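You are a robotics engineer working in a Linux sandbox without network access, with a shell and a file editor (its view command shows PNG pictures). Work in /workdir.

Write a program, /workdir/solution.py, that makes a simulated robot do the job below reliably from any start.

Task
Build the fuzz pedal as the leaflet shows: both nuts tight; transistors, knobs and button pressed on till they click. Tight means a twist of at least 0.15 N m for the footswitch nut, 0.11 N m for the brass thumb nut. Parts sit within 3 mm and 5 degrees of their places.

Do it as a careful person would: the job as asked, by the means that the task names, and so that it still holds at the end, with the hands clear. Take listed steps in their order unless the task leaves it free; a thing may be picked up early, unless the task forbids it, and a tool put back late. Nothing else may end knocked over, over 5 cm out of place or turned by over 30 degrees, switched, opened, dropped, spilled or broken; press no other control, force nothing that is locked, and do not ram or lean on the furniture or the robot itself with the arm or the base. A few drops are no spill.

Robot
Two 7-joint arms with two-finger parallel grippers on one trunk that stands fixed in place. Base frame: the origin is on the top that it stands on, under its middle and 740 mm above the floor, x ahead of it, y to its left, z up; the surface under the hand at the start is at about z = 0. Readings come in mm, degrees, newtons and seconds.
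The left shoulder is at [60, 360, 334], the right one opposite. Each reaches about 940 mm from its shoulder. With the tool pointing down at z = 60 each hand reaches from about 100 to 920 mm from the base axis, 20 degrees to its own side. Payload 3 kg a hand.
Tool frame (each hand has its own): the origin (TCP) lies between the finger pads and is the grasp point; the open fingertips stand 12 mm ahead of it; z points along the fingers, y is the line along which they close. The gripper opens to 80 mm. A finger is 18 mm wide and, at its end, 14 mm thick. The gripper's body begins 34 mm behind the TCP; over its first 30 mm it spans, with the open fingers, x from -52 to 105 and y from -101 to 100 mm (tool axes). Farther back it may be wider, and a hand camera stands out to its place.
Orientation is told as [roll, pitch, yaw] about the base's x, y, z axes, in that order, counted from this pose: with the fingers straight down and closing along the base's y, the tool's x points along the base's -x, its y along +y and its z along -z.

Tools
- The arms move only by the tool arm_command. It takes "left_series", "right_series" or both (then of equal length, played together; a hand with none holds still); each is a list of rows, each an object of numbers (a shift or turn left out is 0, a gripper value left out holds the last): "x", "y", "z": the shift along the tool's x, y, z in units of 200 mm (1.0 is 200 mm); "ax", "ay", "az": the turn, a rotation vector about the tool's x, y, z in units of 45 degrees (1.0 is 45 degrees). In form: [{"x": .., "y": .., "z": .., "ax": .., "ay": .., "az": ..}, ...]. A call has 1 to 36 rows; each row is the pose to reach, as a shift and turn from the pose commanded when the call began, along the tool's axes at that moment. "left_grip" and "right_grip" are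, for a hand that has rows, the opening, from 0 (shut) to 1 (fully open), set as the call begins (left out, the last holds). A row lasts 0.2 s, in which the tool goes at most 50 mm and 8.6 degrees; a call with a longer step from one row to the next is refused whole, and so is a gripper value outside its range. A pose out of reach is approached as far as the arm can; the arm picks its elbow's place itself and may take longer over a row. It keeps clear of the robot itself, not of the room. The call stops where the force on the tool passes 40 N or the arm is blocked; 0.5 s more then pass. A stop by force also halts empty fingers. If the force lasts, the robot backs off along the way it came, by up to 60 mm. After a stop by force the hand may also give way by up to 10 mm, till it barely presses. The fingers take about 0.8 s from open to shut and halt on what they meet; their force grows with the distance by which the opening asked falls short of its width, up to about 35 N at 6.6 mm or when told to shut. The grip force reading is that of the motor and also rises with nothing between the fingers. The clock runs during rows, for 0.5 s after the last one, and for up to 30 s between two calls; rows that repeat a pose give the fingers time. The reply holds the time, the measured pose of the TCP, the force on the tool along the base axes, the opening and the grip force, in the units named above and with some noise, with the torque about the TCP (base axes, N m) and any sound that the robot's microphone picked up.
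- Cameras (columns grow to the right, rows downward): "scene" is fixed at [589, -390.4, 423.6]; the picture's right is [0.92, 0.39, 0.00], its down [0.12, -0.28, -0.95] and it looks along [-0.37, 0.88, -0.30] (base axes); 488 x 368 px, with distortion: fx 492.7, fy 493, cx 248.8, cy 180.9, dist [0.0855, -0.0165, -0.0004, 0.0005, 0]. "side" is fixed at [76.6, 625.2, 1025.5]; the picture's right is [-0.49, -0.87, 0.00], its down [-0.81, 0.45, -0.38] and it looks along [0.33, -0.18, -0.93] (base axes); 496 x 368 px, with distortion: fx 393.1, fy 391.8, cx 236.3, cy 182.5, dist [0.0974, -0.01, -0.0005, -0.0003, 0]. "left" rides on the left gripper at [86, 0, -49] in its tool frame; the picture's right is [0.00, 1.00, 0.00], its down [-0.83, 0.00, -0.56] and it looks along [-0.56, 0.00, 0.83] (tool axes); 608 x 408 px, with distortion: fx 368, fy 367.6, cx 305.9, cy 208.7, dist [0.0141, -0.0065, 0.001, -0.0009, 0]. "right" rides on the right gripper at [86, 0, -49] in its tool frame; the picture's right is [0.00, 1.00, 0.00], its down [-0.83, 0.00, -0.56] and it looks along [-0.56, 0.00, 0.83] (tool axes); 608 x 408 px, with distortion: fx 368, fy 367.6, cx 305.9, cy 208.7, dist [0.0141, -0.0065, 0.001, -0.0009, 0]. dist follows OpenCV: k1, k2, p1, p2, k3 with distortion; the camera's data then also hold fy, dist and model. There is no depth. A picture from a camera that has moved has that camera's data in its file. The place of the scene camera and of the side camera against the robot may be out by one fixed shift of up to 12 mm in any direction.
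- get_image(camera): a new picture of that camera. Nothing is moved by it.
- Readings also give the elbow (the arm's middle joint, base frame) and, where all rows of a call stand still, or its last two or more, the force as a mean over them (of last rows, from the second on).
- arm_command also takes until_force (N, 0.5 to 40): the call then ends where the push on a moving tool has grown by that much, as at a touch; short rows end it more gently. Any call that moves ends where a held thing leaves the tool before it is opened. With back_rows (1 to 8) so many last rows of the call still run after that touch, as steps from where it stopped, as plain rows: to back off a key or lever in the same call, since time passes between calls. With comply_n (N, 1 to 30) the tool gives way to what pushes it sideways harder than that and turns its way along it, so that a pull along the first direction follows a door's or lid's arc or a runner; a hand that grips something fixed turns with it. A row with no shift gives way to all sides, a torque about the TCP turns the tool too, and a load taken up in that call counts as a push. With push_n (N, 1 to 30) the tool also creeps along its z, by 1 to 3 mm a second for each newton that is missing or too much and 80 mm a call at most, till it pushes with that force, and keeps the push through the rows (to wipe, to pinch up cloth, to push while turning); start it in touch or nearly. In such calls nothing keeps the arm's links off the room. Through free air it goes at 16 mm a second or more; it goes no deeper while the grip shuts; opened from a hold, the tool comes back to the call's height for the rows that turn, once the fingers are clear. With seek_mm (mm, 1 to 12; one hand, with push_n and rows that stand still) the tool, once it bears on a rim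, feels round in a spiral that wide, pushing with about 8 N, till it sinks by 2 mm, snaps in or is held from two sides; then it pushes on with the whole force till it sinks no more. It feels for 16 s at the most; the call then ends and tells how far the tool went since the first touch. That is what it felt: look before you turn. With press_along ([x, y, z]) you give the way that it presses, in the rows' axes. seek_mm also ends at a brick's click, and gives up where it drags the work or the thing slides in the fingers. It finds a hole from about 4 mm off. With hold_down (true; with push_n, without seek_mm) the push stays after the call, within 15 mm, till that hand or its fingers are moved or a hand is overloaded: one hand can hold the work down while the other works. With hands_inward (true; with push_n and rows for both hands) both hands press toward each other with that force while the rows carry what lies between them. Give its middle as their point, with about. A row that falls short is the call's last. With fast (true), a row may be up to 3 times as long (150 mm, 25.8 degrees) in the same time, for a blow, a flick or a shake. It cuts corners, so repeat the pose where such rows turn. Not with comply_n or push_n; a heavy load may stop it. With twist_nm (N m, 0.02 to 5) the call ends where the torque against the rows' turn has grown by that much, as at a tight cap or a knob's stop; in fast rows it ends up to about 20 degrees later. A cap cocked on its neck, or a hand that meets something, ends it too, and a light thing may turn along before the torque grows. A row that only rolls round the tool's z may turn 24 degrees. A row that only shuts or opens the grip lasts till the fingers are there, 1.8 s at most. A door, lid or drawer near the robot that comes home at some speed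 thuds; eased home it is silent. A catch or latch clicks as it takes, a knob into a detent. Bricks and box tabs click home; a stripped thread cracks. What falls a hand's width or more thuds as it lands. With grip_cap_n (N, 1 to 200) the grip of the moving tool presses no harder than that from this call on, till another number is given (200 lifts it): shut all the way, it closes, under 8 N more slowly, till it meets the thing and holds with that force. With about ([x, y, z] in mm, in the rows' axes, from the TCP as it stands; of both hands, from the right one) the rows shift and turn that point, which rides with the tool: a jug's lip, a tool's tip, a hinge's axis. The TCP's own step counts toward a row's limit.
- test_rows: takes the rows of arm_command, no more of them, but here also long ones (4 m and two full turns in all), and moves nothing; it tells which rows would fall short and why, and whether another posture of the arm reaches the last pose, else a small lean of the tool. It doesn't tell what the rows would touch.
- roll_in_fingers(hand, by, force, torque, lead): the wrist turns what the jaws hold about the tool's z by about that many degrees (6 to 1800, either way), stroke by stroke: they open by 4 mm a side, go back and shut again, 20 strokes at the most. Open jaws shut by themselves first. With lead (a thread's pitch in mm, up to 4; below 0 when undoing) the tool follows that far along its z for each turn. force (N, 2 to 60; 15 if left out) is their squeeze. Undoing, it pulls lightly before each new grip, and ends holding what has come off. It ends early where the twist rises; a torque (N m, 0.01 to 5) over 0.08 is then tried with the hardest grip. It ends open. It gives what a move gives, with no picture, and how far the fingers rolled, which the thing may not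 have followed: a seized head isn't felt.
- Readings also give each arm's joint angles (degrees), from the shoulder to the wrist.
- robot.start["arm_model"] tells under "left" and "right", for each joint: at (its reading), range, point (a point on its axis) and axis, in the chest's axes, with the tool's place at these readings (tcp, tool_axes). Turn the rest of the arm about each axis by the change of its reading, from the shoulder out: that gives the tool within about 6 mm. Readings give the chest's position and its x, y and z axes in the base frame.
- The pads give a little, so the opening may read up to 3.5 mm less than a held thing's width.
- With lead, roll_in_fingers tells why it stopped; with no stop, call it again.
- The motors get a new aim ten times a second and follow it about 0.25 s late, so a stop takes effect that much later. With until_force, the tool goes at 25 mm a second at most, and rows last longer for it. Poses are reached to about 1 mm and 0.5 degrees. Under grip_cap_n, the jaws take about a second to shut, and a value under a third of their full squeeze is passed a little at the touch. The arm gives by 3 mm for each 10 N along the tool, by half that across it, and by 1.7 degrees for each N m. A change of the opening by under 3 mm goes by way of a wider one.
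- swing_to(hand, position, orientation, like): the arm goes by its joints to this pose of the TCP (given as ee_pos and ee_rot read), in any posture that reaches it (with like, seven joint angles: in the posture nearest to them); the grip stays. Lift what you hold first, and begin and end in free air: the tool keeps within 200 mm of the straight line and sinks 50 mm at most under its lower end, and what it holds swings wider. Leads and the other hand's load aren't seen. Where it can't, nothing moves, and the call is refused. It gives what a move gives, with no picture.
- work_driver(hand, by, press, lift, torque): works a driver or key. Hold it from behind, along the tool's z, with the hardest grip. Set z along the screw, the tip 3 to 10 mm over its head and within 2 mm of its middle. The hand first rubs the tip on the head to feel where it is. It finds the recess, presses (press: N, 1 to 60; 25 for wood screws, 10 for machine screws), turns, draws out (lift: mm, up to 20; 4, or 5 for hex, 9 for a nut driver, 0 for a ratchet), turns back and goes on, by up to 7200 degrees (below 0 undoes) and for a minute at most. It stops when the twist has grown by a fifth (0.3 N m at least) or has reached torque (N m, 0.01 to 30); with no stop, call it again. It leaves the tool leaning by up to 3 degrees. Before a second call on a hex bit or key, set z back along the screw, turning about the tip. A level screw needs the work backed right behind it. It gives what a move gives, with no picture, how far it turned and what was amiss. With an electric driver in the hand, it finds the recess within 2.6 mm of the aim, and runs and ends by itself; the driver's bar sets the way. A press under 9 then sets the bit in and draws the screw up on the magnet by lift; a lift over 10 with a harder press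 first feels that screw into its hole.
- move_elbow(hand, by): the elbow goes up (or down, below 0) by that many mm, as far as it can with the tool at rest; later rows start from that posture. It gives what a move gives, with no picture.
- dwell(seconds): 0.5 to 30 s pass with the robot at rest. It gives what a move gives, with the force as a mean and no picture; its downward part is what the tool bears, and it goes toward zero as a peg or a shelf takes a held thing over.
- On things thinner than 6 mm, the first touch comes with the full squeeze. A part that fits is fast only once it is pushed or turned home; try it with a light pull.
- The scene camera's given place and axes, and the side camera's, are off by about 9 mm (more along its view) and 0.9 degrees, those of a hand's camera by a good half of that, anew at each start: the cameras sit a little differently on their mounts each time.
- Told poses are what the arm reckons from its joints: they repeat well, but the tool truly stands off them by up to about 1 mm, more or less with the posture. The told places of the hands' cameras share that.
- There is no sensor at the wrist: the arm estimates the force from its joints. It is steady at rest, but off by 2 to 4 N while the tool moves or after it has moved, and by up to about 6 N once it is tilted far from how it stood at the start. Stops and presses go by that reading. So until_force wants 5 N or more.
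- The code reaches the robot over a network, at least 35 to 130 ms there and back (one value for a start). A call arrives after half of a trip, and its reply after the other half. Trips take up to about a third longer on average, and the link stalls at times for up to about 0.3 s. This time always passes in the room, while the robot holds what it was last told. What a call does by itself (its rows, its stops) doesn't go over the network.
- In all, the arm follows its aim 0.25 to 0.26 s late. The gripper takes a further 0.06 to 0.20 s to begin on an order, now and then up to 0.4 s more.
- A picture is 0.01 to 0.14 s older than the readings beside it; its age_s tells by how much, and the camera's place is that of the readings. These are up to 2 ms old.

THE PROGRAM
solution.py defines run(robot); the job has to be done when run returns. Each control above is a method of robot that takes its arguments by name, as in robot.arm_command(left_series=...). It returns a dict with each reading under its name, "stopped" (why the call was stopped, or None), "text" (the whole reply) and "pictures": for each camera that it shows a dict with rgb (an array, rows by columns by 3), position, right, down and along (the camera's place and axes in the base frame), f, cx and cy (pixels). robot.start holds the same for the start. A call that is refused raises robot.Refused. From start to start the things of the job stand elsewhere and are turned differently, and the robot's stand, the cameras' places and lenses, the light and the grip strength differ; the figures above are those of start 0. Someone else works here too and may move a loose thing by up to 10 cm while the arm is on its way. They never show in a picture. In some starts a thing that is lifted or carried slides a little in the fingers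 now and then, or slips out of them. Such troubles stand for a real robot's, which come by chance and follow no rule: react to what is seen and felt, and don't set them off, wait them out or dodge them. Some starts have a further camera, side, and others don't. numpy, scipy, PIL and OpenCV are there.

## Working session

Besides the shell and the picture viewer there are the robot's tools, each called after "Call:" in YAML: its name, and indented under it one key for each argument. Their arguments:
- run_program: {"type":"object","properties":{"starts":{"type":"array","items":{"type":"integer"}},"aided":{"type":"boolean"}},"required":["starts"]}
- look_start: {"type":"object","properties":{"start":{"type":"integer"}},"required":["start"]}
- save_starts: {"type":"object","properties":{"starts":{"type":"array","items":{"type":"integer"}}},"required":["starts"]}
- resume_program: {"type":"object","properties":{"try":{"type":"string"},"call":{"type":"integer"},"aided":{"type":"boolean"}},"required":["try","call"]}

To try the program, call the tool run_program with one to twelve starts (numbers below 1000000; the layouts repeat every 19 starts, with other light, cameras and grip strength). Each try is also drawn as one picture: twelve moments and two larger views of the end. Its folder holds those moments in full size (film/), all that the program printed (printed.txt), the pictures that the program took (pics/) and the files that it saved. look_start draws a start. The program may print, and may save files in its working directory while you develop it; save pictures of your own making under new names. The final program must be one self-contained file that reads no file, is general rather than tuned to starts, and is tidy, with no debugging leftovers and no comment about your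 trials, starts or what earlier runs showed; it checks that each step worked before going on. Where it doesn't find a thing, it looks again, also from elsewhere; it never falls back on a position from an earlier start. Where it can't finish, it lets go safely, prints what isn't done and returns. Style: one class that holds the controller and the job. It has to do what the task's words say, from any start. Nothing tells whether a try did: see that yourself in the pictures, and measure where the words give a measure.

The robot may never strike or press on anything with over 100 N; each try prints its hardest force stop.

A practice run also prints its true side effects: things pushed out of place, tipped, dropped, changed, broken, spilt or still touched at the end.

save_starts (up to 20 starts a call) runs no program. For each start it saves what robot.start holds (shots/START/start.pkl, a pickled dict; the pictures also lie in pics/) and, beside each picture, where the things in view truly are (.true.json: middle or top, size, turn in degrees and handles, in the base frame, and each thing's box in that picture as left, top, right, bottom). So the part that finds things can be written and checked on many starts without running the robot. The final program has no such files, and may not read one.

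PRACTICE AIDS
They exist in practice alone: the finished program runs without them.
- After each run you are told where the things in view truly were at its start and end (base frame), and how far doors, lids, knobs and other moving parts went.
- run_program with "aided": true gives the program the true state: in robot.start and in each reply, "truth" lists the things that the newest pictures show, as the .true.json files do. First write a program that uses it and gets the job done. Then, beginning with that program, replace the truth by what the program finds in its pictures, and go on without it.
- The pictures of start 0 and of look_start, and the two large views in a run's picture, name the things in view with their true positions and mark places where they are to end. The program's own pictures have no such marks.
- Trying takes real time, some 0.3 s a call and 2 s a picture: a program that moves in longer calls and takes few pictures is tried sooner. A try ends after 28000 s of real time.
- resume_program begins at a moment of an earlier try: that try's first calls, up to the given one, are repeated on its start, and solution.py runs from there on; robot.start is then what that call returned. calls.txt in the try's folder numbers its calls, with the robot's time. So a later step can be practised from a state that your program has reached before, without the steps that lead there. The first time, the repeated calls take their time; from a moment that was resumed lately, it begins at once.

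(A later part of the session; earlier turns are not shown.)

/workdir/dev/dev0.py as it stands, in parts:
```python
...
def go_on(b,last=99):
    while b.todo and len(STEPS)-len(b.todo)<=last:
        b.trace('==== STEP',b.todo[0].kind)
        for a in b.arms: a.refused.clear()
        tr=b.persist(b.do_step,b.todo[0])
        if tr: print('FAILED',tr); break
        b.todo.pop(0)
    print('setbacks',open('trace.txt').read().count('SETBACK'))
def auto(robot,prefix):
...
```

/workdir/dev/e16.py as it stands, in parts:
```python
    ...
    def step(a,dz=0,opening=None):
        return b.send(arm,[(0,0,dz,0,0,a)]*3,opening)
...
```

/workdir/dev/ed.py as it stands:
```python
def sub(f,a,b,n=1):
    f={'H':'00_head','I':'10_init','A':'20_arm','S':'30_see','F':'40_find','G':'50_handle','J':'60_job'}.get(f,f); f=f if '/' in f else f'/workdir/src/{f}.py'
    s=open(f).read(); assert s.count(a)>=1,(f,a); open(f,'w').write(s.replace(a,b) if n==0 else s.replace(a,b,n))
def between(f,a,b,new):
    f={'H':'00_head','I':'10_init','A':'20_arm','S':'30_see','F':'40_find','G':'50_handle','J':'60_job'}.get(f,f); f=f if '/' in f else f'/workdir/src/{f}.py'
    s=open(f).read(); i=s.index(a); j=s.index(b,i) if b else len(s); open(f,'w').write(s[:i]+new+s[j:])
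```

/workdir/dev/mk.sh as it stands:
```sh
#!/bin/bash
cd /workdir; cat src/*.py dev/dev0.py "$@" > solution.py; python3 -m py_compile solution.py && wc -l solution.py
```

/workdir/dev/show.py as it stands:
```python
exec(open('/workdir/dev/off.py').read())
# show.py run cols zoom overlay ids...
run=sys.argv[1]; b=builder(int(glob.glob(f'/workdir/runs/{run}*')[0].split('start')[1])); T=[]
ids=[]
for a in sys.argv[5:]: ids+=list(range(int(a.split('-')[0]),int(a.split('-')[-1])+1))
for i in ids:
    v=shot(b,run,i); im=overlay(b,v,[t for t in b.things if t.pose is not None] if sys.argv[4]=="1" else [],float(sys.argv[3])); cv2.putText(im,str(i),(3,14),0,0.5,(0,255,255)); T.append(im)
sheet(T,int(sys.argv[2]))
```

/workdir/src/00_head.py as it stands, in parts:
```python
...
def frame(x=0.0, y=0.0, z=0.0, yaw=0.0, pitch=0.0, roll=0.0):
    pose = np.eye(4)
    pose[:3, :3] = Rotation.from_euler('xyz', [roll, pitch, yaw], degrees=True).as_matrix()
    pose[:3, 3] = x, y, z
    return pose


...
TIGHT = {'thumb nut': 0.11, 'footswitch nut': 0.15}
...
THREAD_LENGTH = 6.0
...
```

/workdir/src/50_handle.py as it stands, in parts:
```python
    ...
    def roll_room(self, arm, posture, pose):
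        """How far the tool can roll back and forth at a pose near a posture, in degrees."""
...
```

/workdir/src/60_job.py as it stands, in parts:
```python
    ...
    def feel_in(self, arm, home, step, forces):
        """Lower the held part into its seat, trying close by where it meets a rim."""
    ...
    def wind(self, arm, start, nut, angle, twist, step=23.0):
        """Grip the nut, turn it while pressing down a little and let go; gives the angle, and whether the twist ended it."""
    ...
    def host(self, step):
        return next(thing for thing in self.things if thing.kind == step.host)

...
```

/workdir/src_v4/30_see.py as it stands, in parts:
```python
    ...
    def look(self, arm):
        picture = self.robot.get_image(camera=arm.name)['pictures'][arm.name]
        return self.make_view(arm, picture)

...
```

```bash
cd /workdir; for s in 137 138 144 145 141; do echo == $s; awk '/STEP footswitch nut/{f=1} f' runs/056_start$s/trace.txt | grep " over \| down \|stroke\|play\|swivel" | head -13 | sed 's/^\[[0-9]*s //; s/ p[0-9]*\]//; s/False//' | tr -s ' ' | cut -c1-60 | tr '\n' ';'; echo; ls runs/056_start$s/state* | tail -5 | sed 's/.*state_//' | tr '\n' ' '; echo; done; cat > dev/e30.py <<'E'
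class X(Dev):
    def send(self,arm,changes,opening=None,**o):
        r=super().send(arm,changes,opening,**o)
        if self.todo[0].way=='screw' and arm.pose[2,3]<90 and arm.pose[2,3]>50:
            self.look(arm); T={t['name']:t for t in self.truth}; c=T.get('pedal cover'); n=T.get('footswitch nut')
            print(f"roll {changes[-1][5]:.0f} z {arm.pose[2,3]:.1f} gap {arm.gap} tw {arm.twist} F {arm.force}",c and (c['yaw'],c['centre'][:2]),n and (n['yaw'],n['centre'],n['tilt']))
            self.k=getattr(self,'k',0)+1
            if self.k>22: raise SystemExit
        return r
def run(robot):
    b=auto(robot,'056'); b.__class__=X
    try: go_on(b,9)
    except SystemExit: pass
E
bash dev/mk.sh dev/e30.py
```

```text
== 137
#454 over [ 0.02 0.05 -23.07 0.1 0.1 -0.01];#455 down 9 [ 0.36 0.29 -0.67 0.1 0.1 -0.01] [ 0.5 0.8 -1.7];#457 stroke 250 249.80 3.57 22.40;#466 play 4.90 [ 9.37 -4.53];#467 stroke 270 270.09 -1.20 23.10;#470 stroke 270 270.59 -0.70 23.10;#473 stroke 270 270.19 -0.80 23.10;#476 stroke 270 270.39 -1.00 22.80;#479 stroke 270 270.49 -1.20 22.80;#482 stroke 160 160.49 -0.20 22.40;#491 play 0.90 [ 6.3 -3.6];#492 swivel 0.12 [-3.78 21. 0. -0. -0. 19.46];#503 over [ 0.22 -0.39 -23.58 -0.2 0. -0.18];
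624.pkl 640.pkl 656.pkl 673.pkl 94.pkl 
== 138
#522 over [ -0.03 0.01 -22.87 0. -0. -0.12];#523 down 9 [-0.23 -0.53 -3.57 0. -0. -0.12] [-0.5 -2. 1. ];#525 down 9 [ 1.29 0.85 -0.17 0. -0. -0.12] [-1.6 -1.4 1.5];#527 stroke 250 250.20 3.07 22.30;#536 play 5.10 [ 9.07 -5.03];#537 stroke 280 280.38 -0.50 23.00;#540 stroke 280 280.68 -0.50 22.70;#543 stroke 280 280.48 -1.50 22.70;#546 stroke 280 280.68 -1.30 23.00;#549 stroke 280 280.28 -0.50 22.70;#552 stroke 182 182.48 0.20 22.30;#561 play 0.50 [ 6.1 -3.4];#562 swivel 0.70 [-11.52 36.57 -0. -0. 0. 35.97];
495.pkl 678.pkl 696.pkl 717.pkl 737.pkl 
== 144
#501 over [ -0.19 0.19 -23.35 0. 0.1 -0.14];#502 down 9 [-0.67 -0.1 0.05 0. 0.1 -0.14] [1.3 0.2 1.6];#504 stroke 250 249.70 2.85 22.40;#513 play 4.90 [ 8.65 -5.25];#514 stroke 280 119.26 True -0.70 23.00;#517 stroke 280 280.66 -1.00 23.00;#520 stroke 280 280.96 -1.30 22.70;#523 stroke 280 280.85 -1.80 22.70;#526 stroke 280 280.45 -1.00 23.00;#529 stroke 270 270.75 -0.70 22.70;#538 play 0.60 [ 6.3 -3.3];#539 swivel 0.33 [-4.08 22.21 -0. -0. 0. 21.19];#540 stroke 20 19.76 -0.20 22.40;
243.pkl 262.pkl 466.pkl 619.pkl 656.pkl 
== 145
#456 over [ 0.47 -0.01 -23.58 0.1 0.1 -0.15];#457 down 9 [ 0.52 0.25 0.32 0.1 0.1 -0.25] [ 0.6 -1. -0.5];#459 stroke 250 249.60 2.38 22.50;#468 play 5.00 [ 9.08 -4.92];#469 stroke 280 280.45 -1.30 23.00;#472 stroke 280 280.75 -1.30 22.80;#475 stroke 280 280.75 -0.40 22.50;#478 stroke 280 108.25 True -0.40 23.00;#481 stroke 280 280.75 -1.10 22.50;#484 stroke 280 280.65 -0.90 23.00;#487 stroke 36 35.75 True 0.00 22.50;#496 play 0.60 [ 6.3 -3.3];#497 swivel 0.13 [-0.97 7.49 -0. 0. 0. 6.55];
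421.pkl 617.pkl 635.pkl 651.pkl 97.pkl 
== 141
#522 over [ 0.01 0.08 -23.2 0. 0.1 0.05];#523 down 9 [-0.77 -0.2 -1.29 0. -0. 0.05] [2. 1.9 0.5];#525 stroke 250 250.00 4.00 22.70;#534 play 4.90 [10.1 -3.8];#535 stroke 280 280.25 -1.00 23.00;#538 stroke 280 280.25 -0.30 22.70;#541 stroke 280 280.95 -1.30 22.70;#544 stroke 280 280.65 -0.60 23.00;#547 stroke 280 280.55 -0.90 22.70;#550 stroke 109 109.75 -0.20 22.60;#559 play 0.70 [ 6.2 -3.5];#560 swivel 0.55 [-0.39 -0.51 -0. 0. -0. 0.44];#561 stroke 20 19.85 -0.10 22.60;
494.pkl 760.pkl 777.pkl 812.pkl 832.pkl 
1988 solution.py
```

Call:
resume_program:
  try: "056_start138"
  call: 495
  aided: true

```text
start 138: the program ran to its end; ended at 896 s after 68 calls; force stops 0; side effects: none; picture: runs/057_start138/film.png
truly, at the start (base frame, mm): pedal base middle [412.0, 138.0, 29.0], turned 88.0 degrees; pedal battery middle [348.0, -1.0, 9.0], turned 138.0 degrees; fuzz circuit board middle [272.0, 291.0, 18.0], turned -84.0 degrees; spacer middle [261.0, -67.0, 9.0], turned 73.0 degrees; spacer middle [289.0, -36.0, 9.0], turned 76.0 degrees; footswitch middle [436.0, -5.0, 25.0], turned -68.0 degrees; pedal cover middle [118.0, 158.0, 22.0], turned -158.0 degrees; transistor middle [196.0, -110.0, 8.0], turned -47.0 degrees; pedal knob middle [372.0, 377.0, 8.0], turned -75.0 degrees; transistor middle [253.0, 186.0, 8.0], turned -79.0 degrees; pedal knob middle [296.0, 237.0, 8.0], turned -95.0 degrees; footswitch nut middle [199.0, 395.0, 5.0], turned 165.0 degrees; brass thumb nut middle [452.0, 246.0, 6.0], turned -81.0 degrees; footswitch button middle [210.0, 172.0, 6.0], turned 40.0 degrees; pedal leaflet middle [620.0, 170.0, 133.0], turned -90.0 degrees; switch tip middle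 [436.0, -135.0, 9.0], turned -90.0 degrees
truly, at the end (base frame, mm): pedal base middle [345.0, 112.0, 29.0], turned 138.0 degrees; pedal battery middle [325.0, 91.0, 15.0], turned 137.0 degrees; fuzz circuit board middle [326.0, 93.0, 44.0], turned 137.0 degrees; spacer middle [297.0, 61.0, 37.0], turned 107.0 degrees; spacer middle [354.0, 123.0, 37.0], turned 94.0 degrees; footswitch middle [387.0, 159.0, 43.0], turned -43.0 degrees; pedal cover middle [345.0, 113.0, 28.0], turned 138.0 degrees; transistor middle [328.0, 115.0, 36.0], turned 16.0 degrees; pedal knob middle [372.0, 377.0, 8.0], turned -75.0 degrees; transistor middle [348.0, 97.0, 36.0], turned -47.0 degrees; pedal knob middle [296.0, 237.0, 8.0], turned -95.0 degrees; footswitch nut middle [387.0, 159.0, 57.0], turned 71.0 degrees; brass thumb nut middle [298.0, 61.0, 54.0], turned -15.0 degrees; footswitch button middle [210.0, 172.0, 6.0], turned 40.0 degrees; pedal leaflet middle [620.0, 170.0, 133.0], turned -90.0 degrees; control knob middle [366.0, -135.0, 8.0], turned -90.0 degrees
pkl 1.0
roll -0 z 88.6 gap 22.7 tw -0.27 F [-1.7 -2.3  0.8] (118.0, [332.0, 130.0]) (165.0, [246.0, 382.0, 76.0], 0)
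roll -0 z 89.6 gap 27.7 tw -0.24 F [-2.1 -0.5  0.6] (118.0, [332.0, 130.0]) (133.0, [365.0, 42.0, 5.0], 0)
roll 0 z 86.6 gap 22.7 tw 0.02 F [-1.  -1.7  0.6] (118.0, [332.0, 130.0]) (133.0, [366.0, 42.0, 77.0], 0)
roll -0 z 89.0 gap 22.7 tw 0.07 F [-0.4 -0.5  0.9] (118.0, [332.0, 130.0]) (133.0, [386.0, 159.0, 79.0], 0)
roll 0 z 85.5 gap 22.7 tw 0.07 F [-2.  -2.   0.8] (118.0, [332.0, 130.0]) (133.0, [387.0, 160.0, 76.0], 0)
roll 0 z 86.9 gap 22.7 tw 0.06 F [-1.2 -1.5 -1.6] (118.0, [332.0, 130.0]) (133.0, [386.0, 159.0, 77.0], 0)
roll -0 z 69.3 gap 22.7 tw 0.0 F [-0.3 -2.   2.6] (118.0, [332.0, 130.0]) (133.0, [387.0, 159.0, 59.0], 1)
roll -140 z 70.0 gap 22.3 tw 0.01 F [-1.5  3.3  1.5] (138.0, [344.0, 113.0]) (160.0, [385.0, 158.0, 59.0], 1)
roll 250 z 69.3 gap 22.3 tw -0.09 F [-6.6 -3.3  5.9] (138.0, [344.0, 113.0]) (-92.0, [387.0, 160.0, 59.0], 1)
roll -250 z 71.6 gap 30.2 tw -0.2 F [ 0.8 -2.3  2.2] (138.0, [344.0, 113.0]) (-92.0, [386.0, 159.0, 58.0], 0)
roll 0 z 65.3 gap 30.2 tw -0.09 F [ 0.8 -1.3  1.8] (138.0, [344.0, 113.0]) (-92.0, [386.0, 159.0, 58.0], 0)
roll 0 z 82.3 gap 30.2 tw -0.07 F [-1.3 -1.6  0.3] (138.0, [344.0, 113.0]) (-92.0, [386.0, 159.0, 58.0], 0)
roll 0 z 82.2 gap 14.4 tw -0.05 F [-1.1 -2.1  0. ] (138.0, [344.0, 113.0]) (-92.0, [386.0, 159.0, 58.0], 0)
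roll 0 z 75.1 gap 14.4 tw -0.01 F [-2.2 -0.6  2.5] (138.0, [344.0, 113.0]) (-92.0, [386.0, 159.0, 58.0], 0)
roll -0 z 82.1 gap 14.4 tw -0.01 F [-1.3 -1.2  1.7] (138.0, [344.0, 113.0]) (-92.0, [386.0, 159.0, 58.0], 0)
roll 0 z 82.8 gap 30.2 tw -0.02 F [-1.9  0.2  1.2] (138.0, [344.0, 113.0]) (-92.0, [386.0, 159.0, 58.0], 0)
roll -0 z 61.1 gap 30.2 tw 0.11 F [-0.8 -2.2  1.5] (138.0, [344.0, 113.0]) (-92.0, [386.0, 159.0, 58.0], 0)
roll -0 z 64.2 gap 30.2 tw 0.05 F [-1.3 -2.3  1.2] (138.0, [344.0, 113.0]) (-92.0, [386.0, 159.0, 58.0], 0)
roll 280 z 63.2 gap 22.7 tw -0.05 F [-3.7 -4.8  4.2] (138.0, [344.0, 113.0]) (-9.0, [386.0, 159.0, 58.0], 0)
roll -281 z 66.1 gap 29.5 tw -0.03 F [-1.7 -0.8  0.8] (138.0, [344.0, 113.0]) (-10.0, [386.0, 159.0, 58.0], 0)
roll 1 z 65.3 gap 29.5 tw -0.07 F [-2.4 -0.5  0.7] (138.0, [344.0, 113.0]) (-10.0, [386.0, 159.0, 58.0], 0)
roll 280 z 64.6 gap 23.0 tw -0.04 F [-1.6 -5.5  3.9] (138.0, [345.0, 113.0]) (71.0, [387.0, 159.0, 57.0], 1)
roll -280 z 68.0 gap 29.9 tw 0.03 F [-0.4 -1.2  1.7] (138.0, [345.0, 113.0]) (71.0, [387.0, 159.0, 57.0], 0)
```

```bash
cd /workdir; python - <<'E'
exec(open('dev/ed.py').read())
between('J',"        host, tight, fresh = self.host","        for _ in range(5):\n            while angle",'''        host, tight, fresh = self.host(step), TIGHT[step.kind], bool(arm.load)
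        back, forth = self.roll_room(arm, arm.q, home)
        start, angle = frame(z=3) @ home @ frame(yaw=back), (250 - forth) * fresh
        if fresh:
            self.feel_in(arm, frame(z=THREAD_LENGTH) @ home, step, (9,))
        nut.pose, nut.seat, arm.load = host.pose @ step.seat, host.seat @ step.seat, None
        if fresh:
            self.wind(arm, start, nut, forth, tight + 0.1)
''')
E
awk '/STEP footswitch nut/{f=1} f' runs/056_start144/trace.txt | grep "along\|play\|tight\|  >\|SETB" | sed 's/^\[[0-9]*s //; s/ p[0-9]*\]//; s/False//' | tr -s ' ' | cut -c1-90 | head -30 | tr '\n' ';'; echo; awk '/STEP footswitch nut/{f=1} f' runs/056_start144/trace.txt | grep "swivel" | awk '{printf "%s ", $5}'; python dev/show.py 056_start144 3 1 1 130 140 148 152 153 154
```

```text
#513 play 4.90 [ 8.65 -5.25];#538 play 0.60 [ 6.3 -3.3];#539 along -21.19 true -140.00 -150.00;#543 along 0.01 true -140.00 -170.00;#547 along 1.55 true -140.00 170.00;#551 along 1.44 true -140.00 151.00;#555 along -2.83 true -140.00 131.00;#559 along 1.15 true -140.00 112.00;#563 along 1.69 true -140.00 92.00;#567 along -2.93 true -140.00 73.00;#571 along 1.53 true -140.00 53.00;#575 along 1.62 true -140.00 34.00;#579 along -3.08 true -140.00 14.00;#583 along 1.28 true -140.00 -6.00;#587 along 0.04 true -140.00 -26.00;#591 along -1.46 true -140.00 -45.00;#595 along 1.38 true -140.00 -65.00;#599 along 1.51 true -140.00 -85.00;#603 along -1.40 true -140.00 -105.00;#607 along 1.32 true -140.00 -125.00;#611 along 3.06 true -140.00 -144.00;#611 tightened 17 5.90 0;#618 play -0.10 [ 5.3 -3.6];#630 SETBACK the cover is not where it was;#633 > arm_command {'until_force': 7} stopped in row 8 (right hand): the force on the tool;#654 > arm_command {'until_force': 7} TOUCH | head pan, tilt: [20.7, 65.9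] / heard: snap /;#656 SETBACK the knob is out of reach;#656 SETBACK the knob is out of reach;#656 SETBACK the knob is out of reach;#656 SETBACK the knob is out of reach;
0.33 0.37 0.36 0.37 0.36 0.37 0.37 0.34 0.32 0.38 0.36 0.36 0.33 0.38 0.39 0.37 0.34 0.35 0.33 
```

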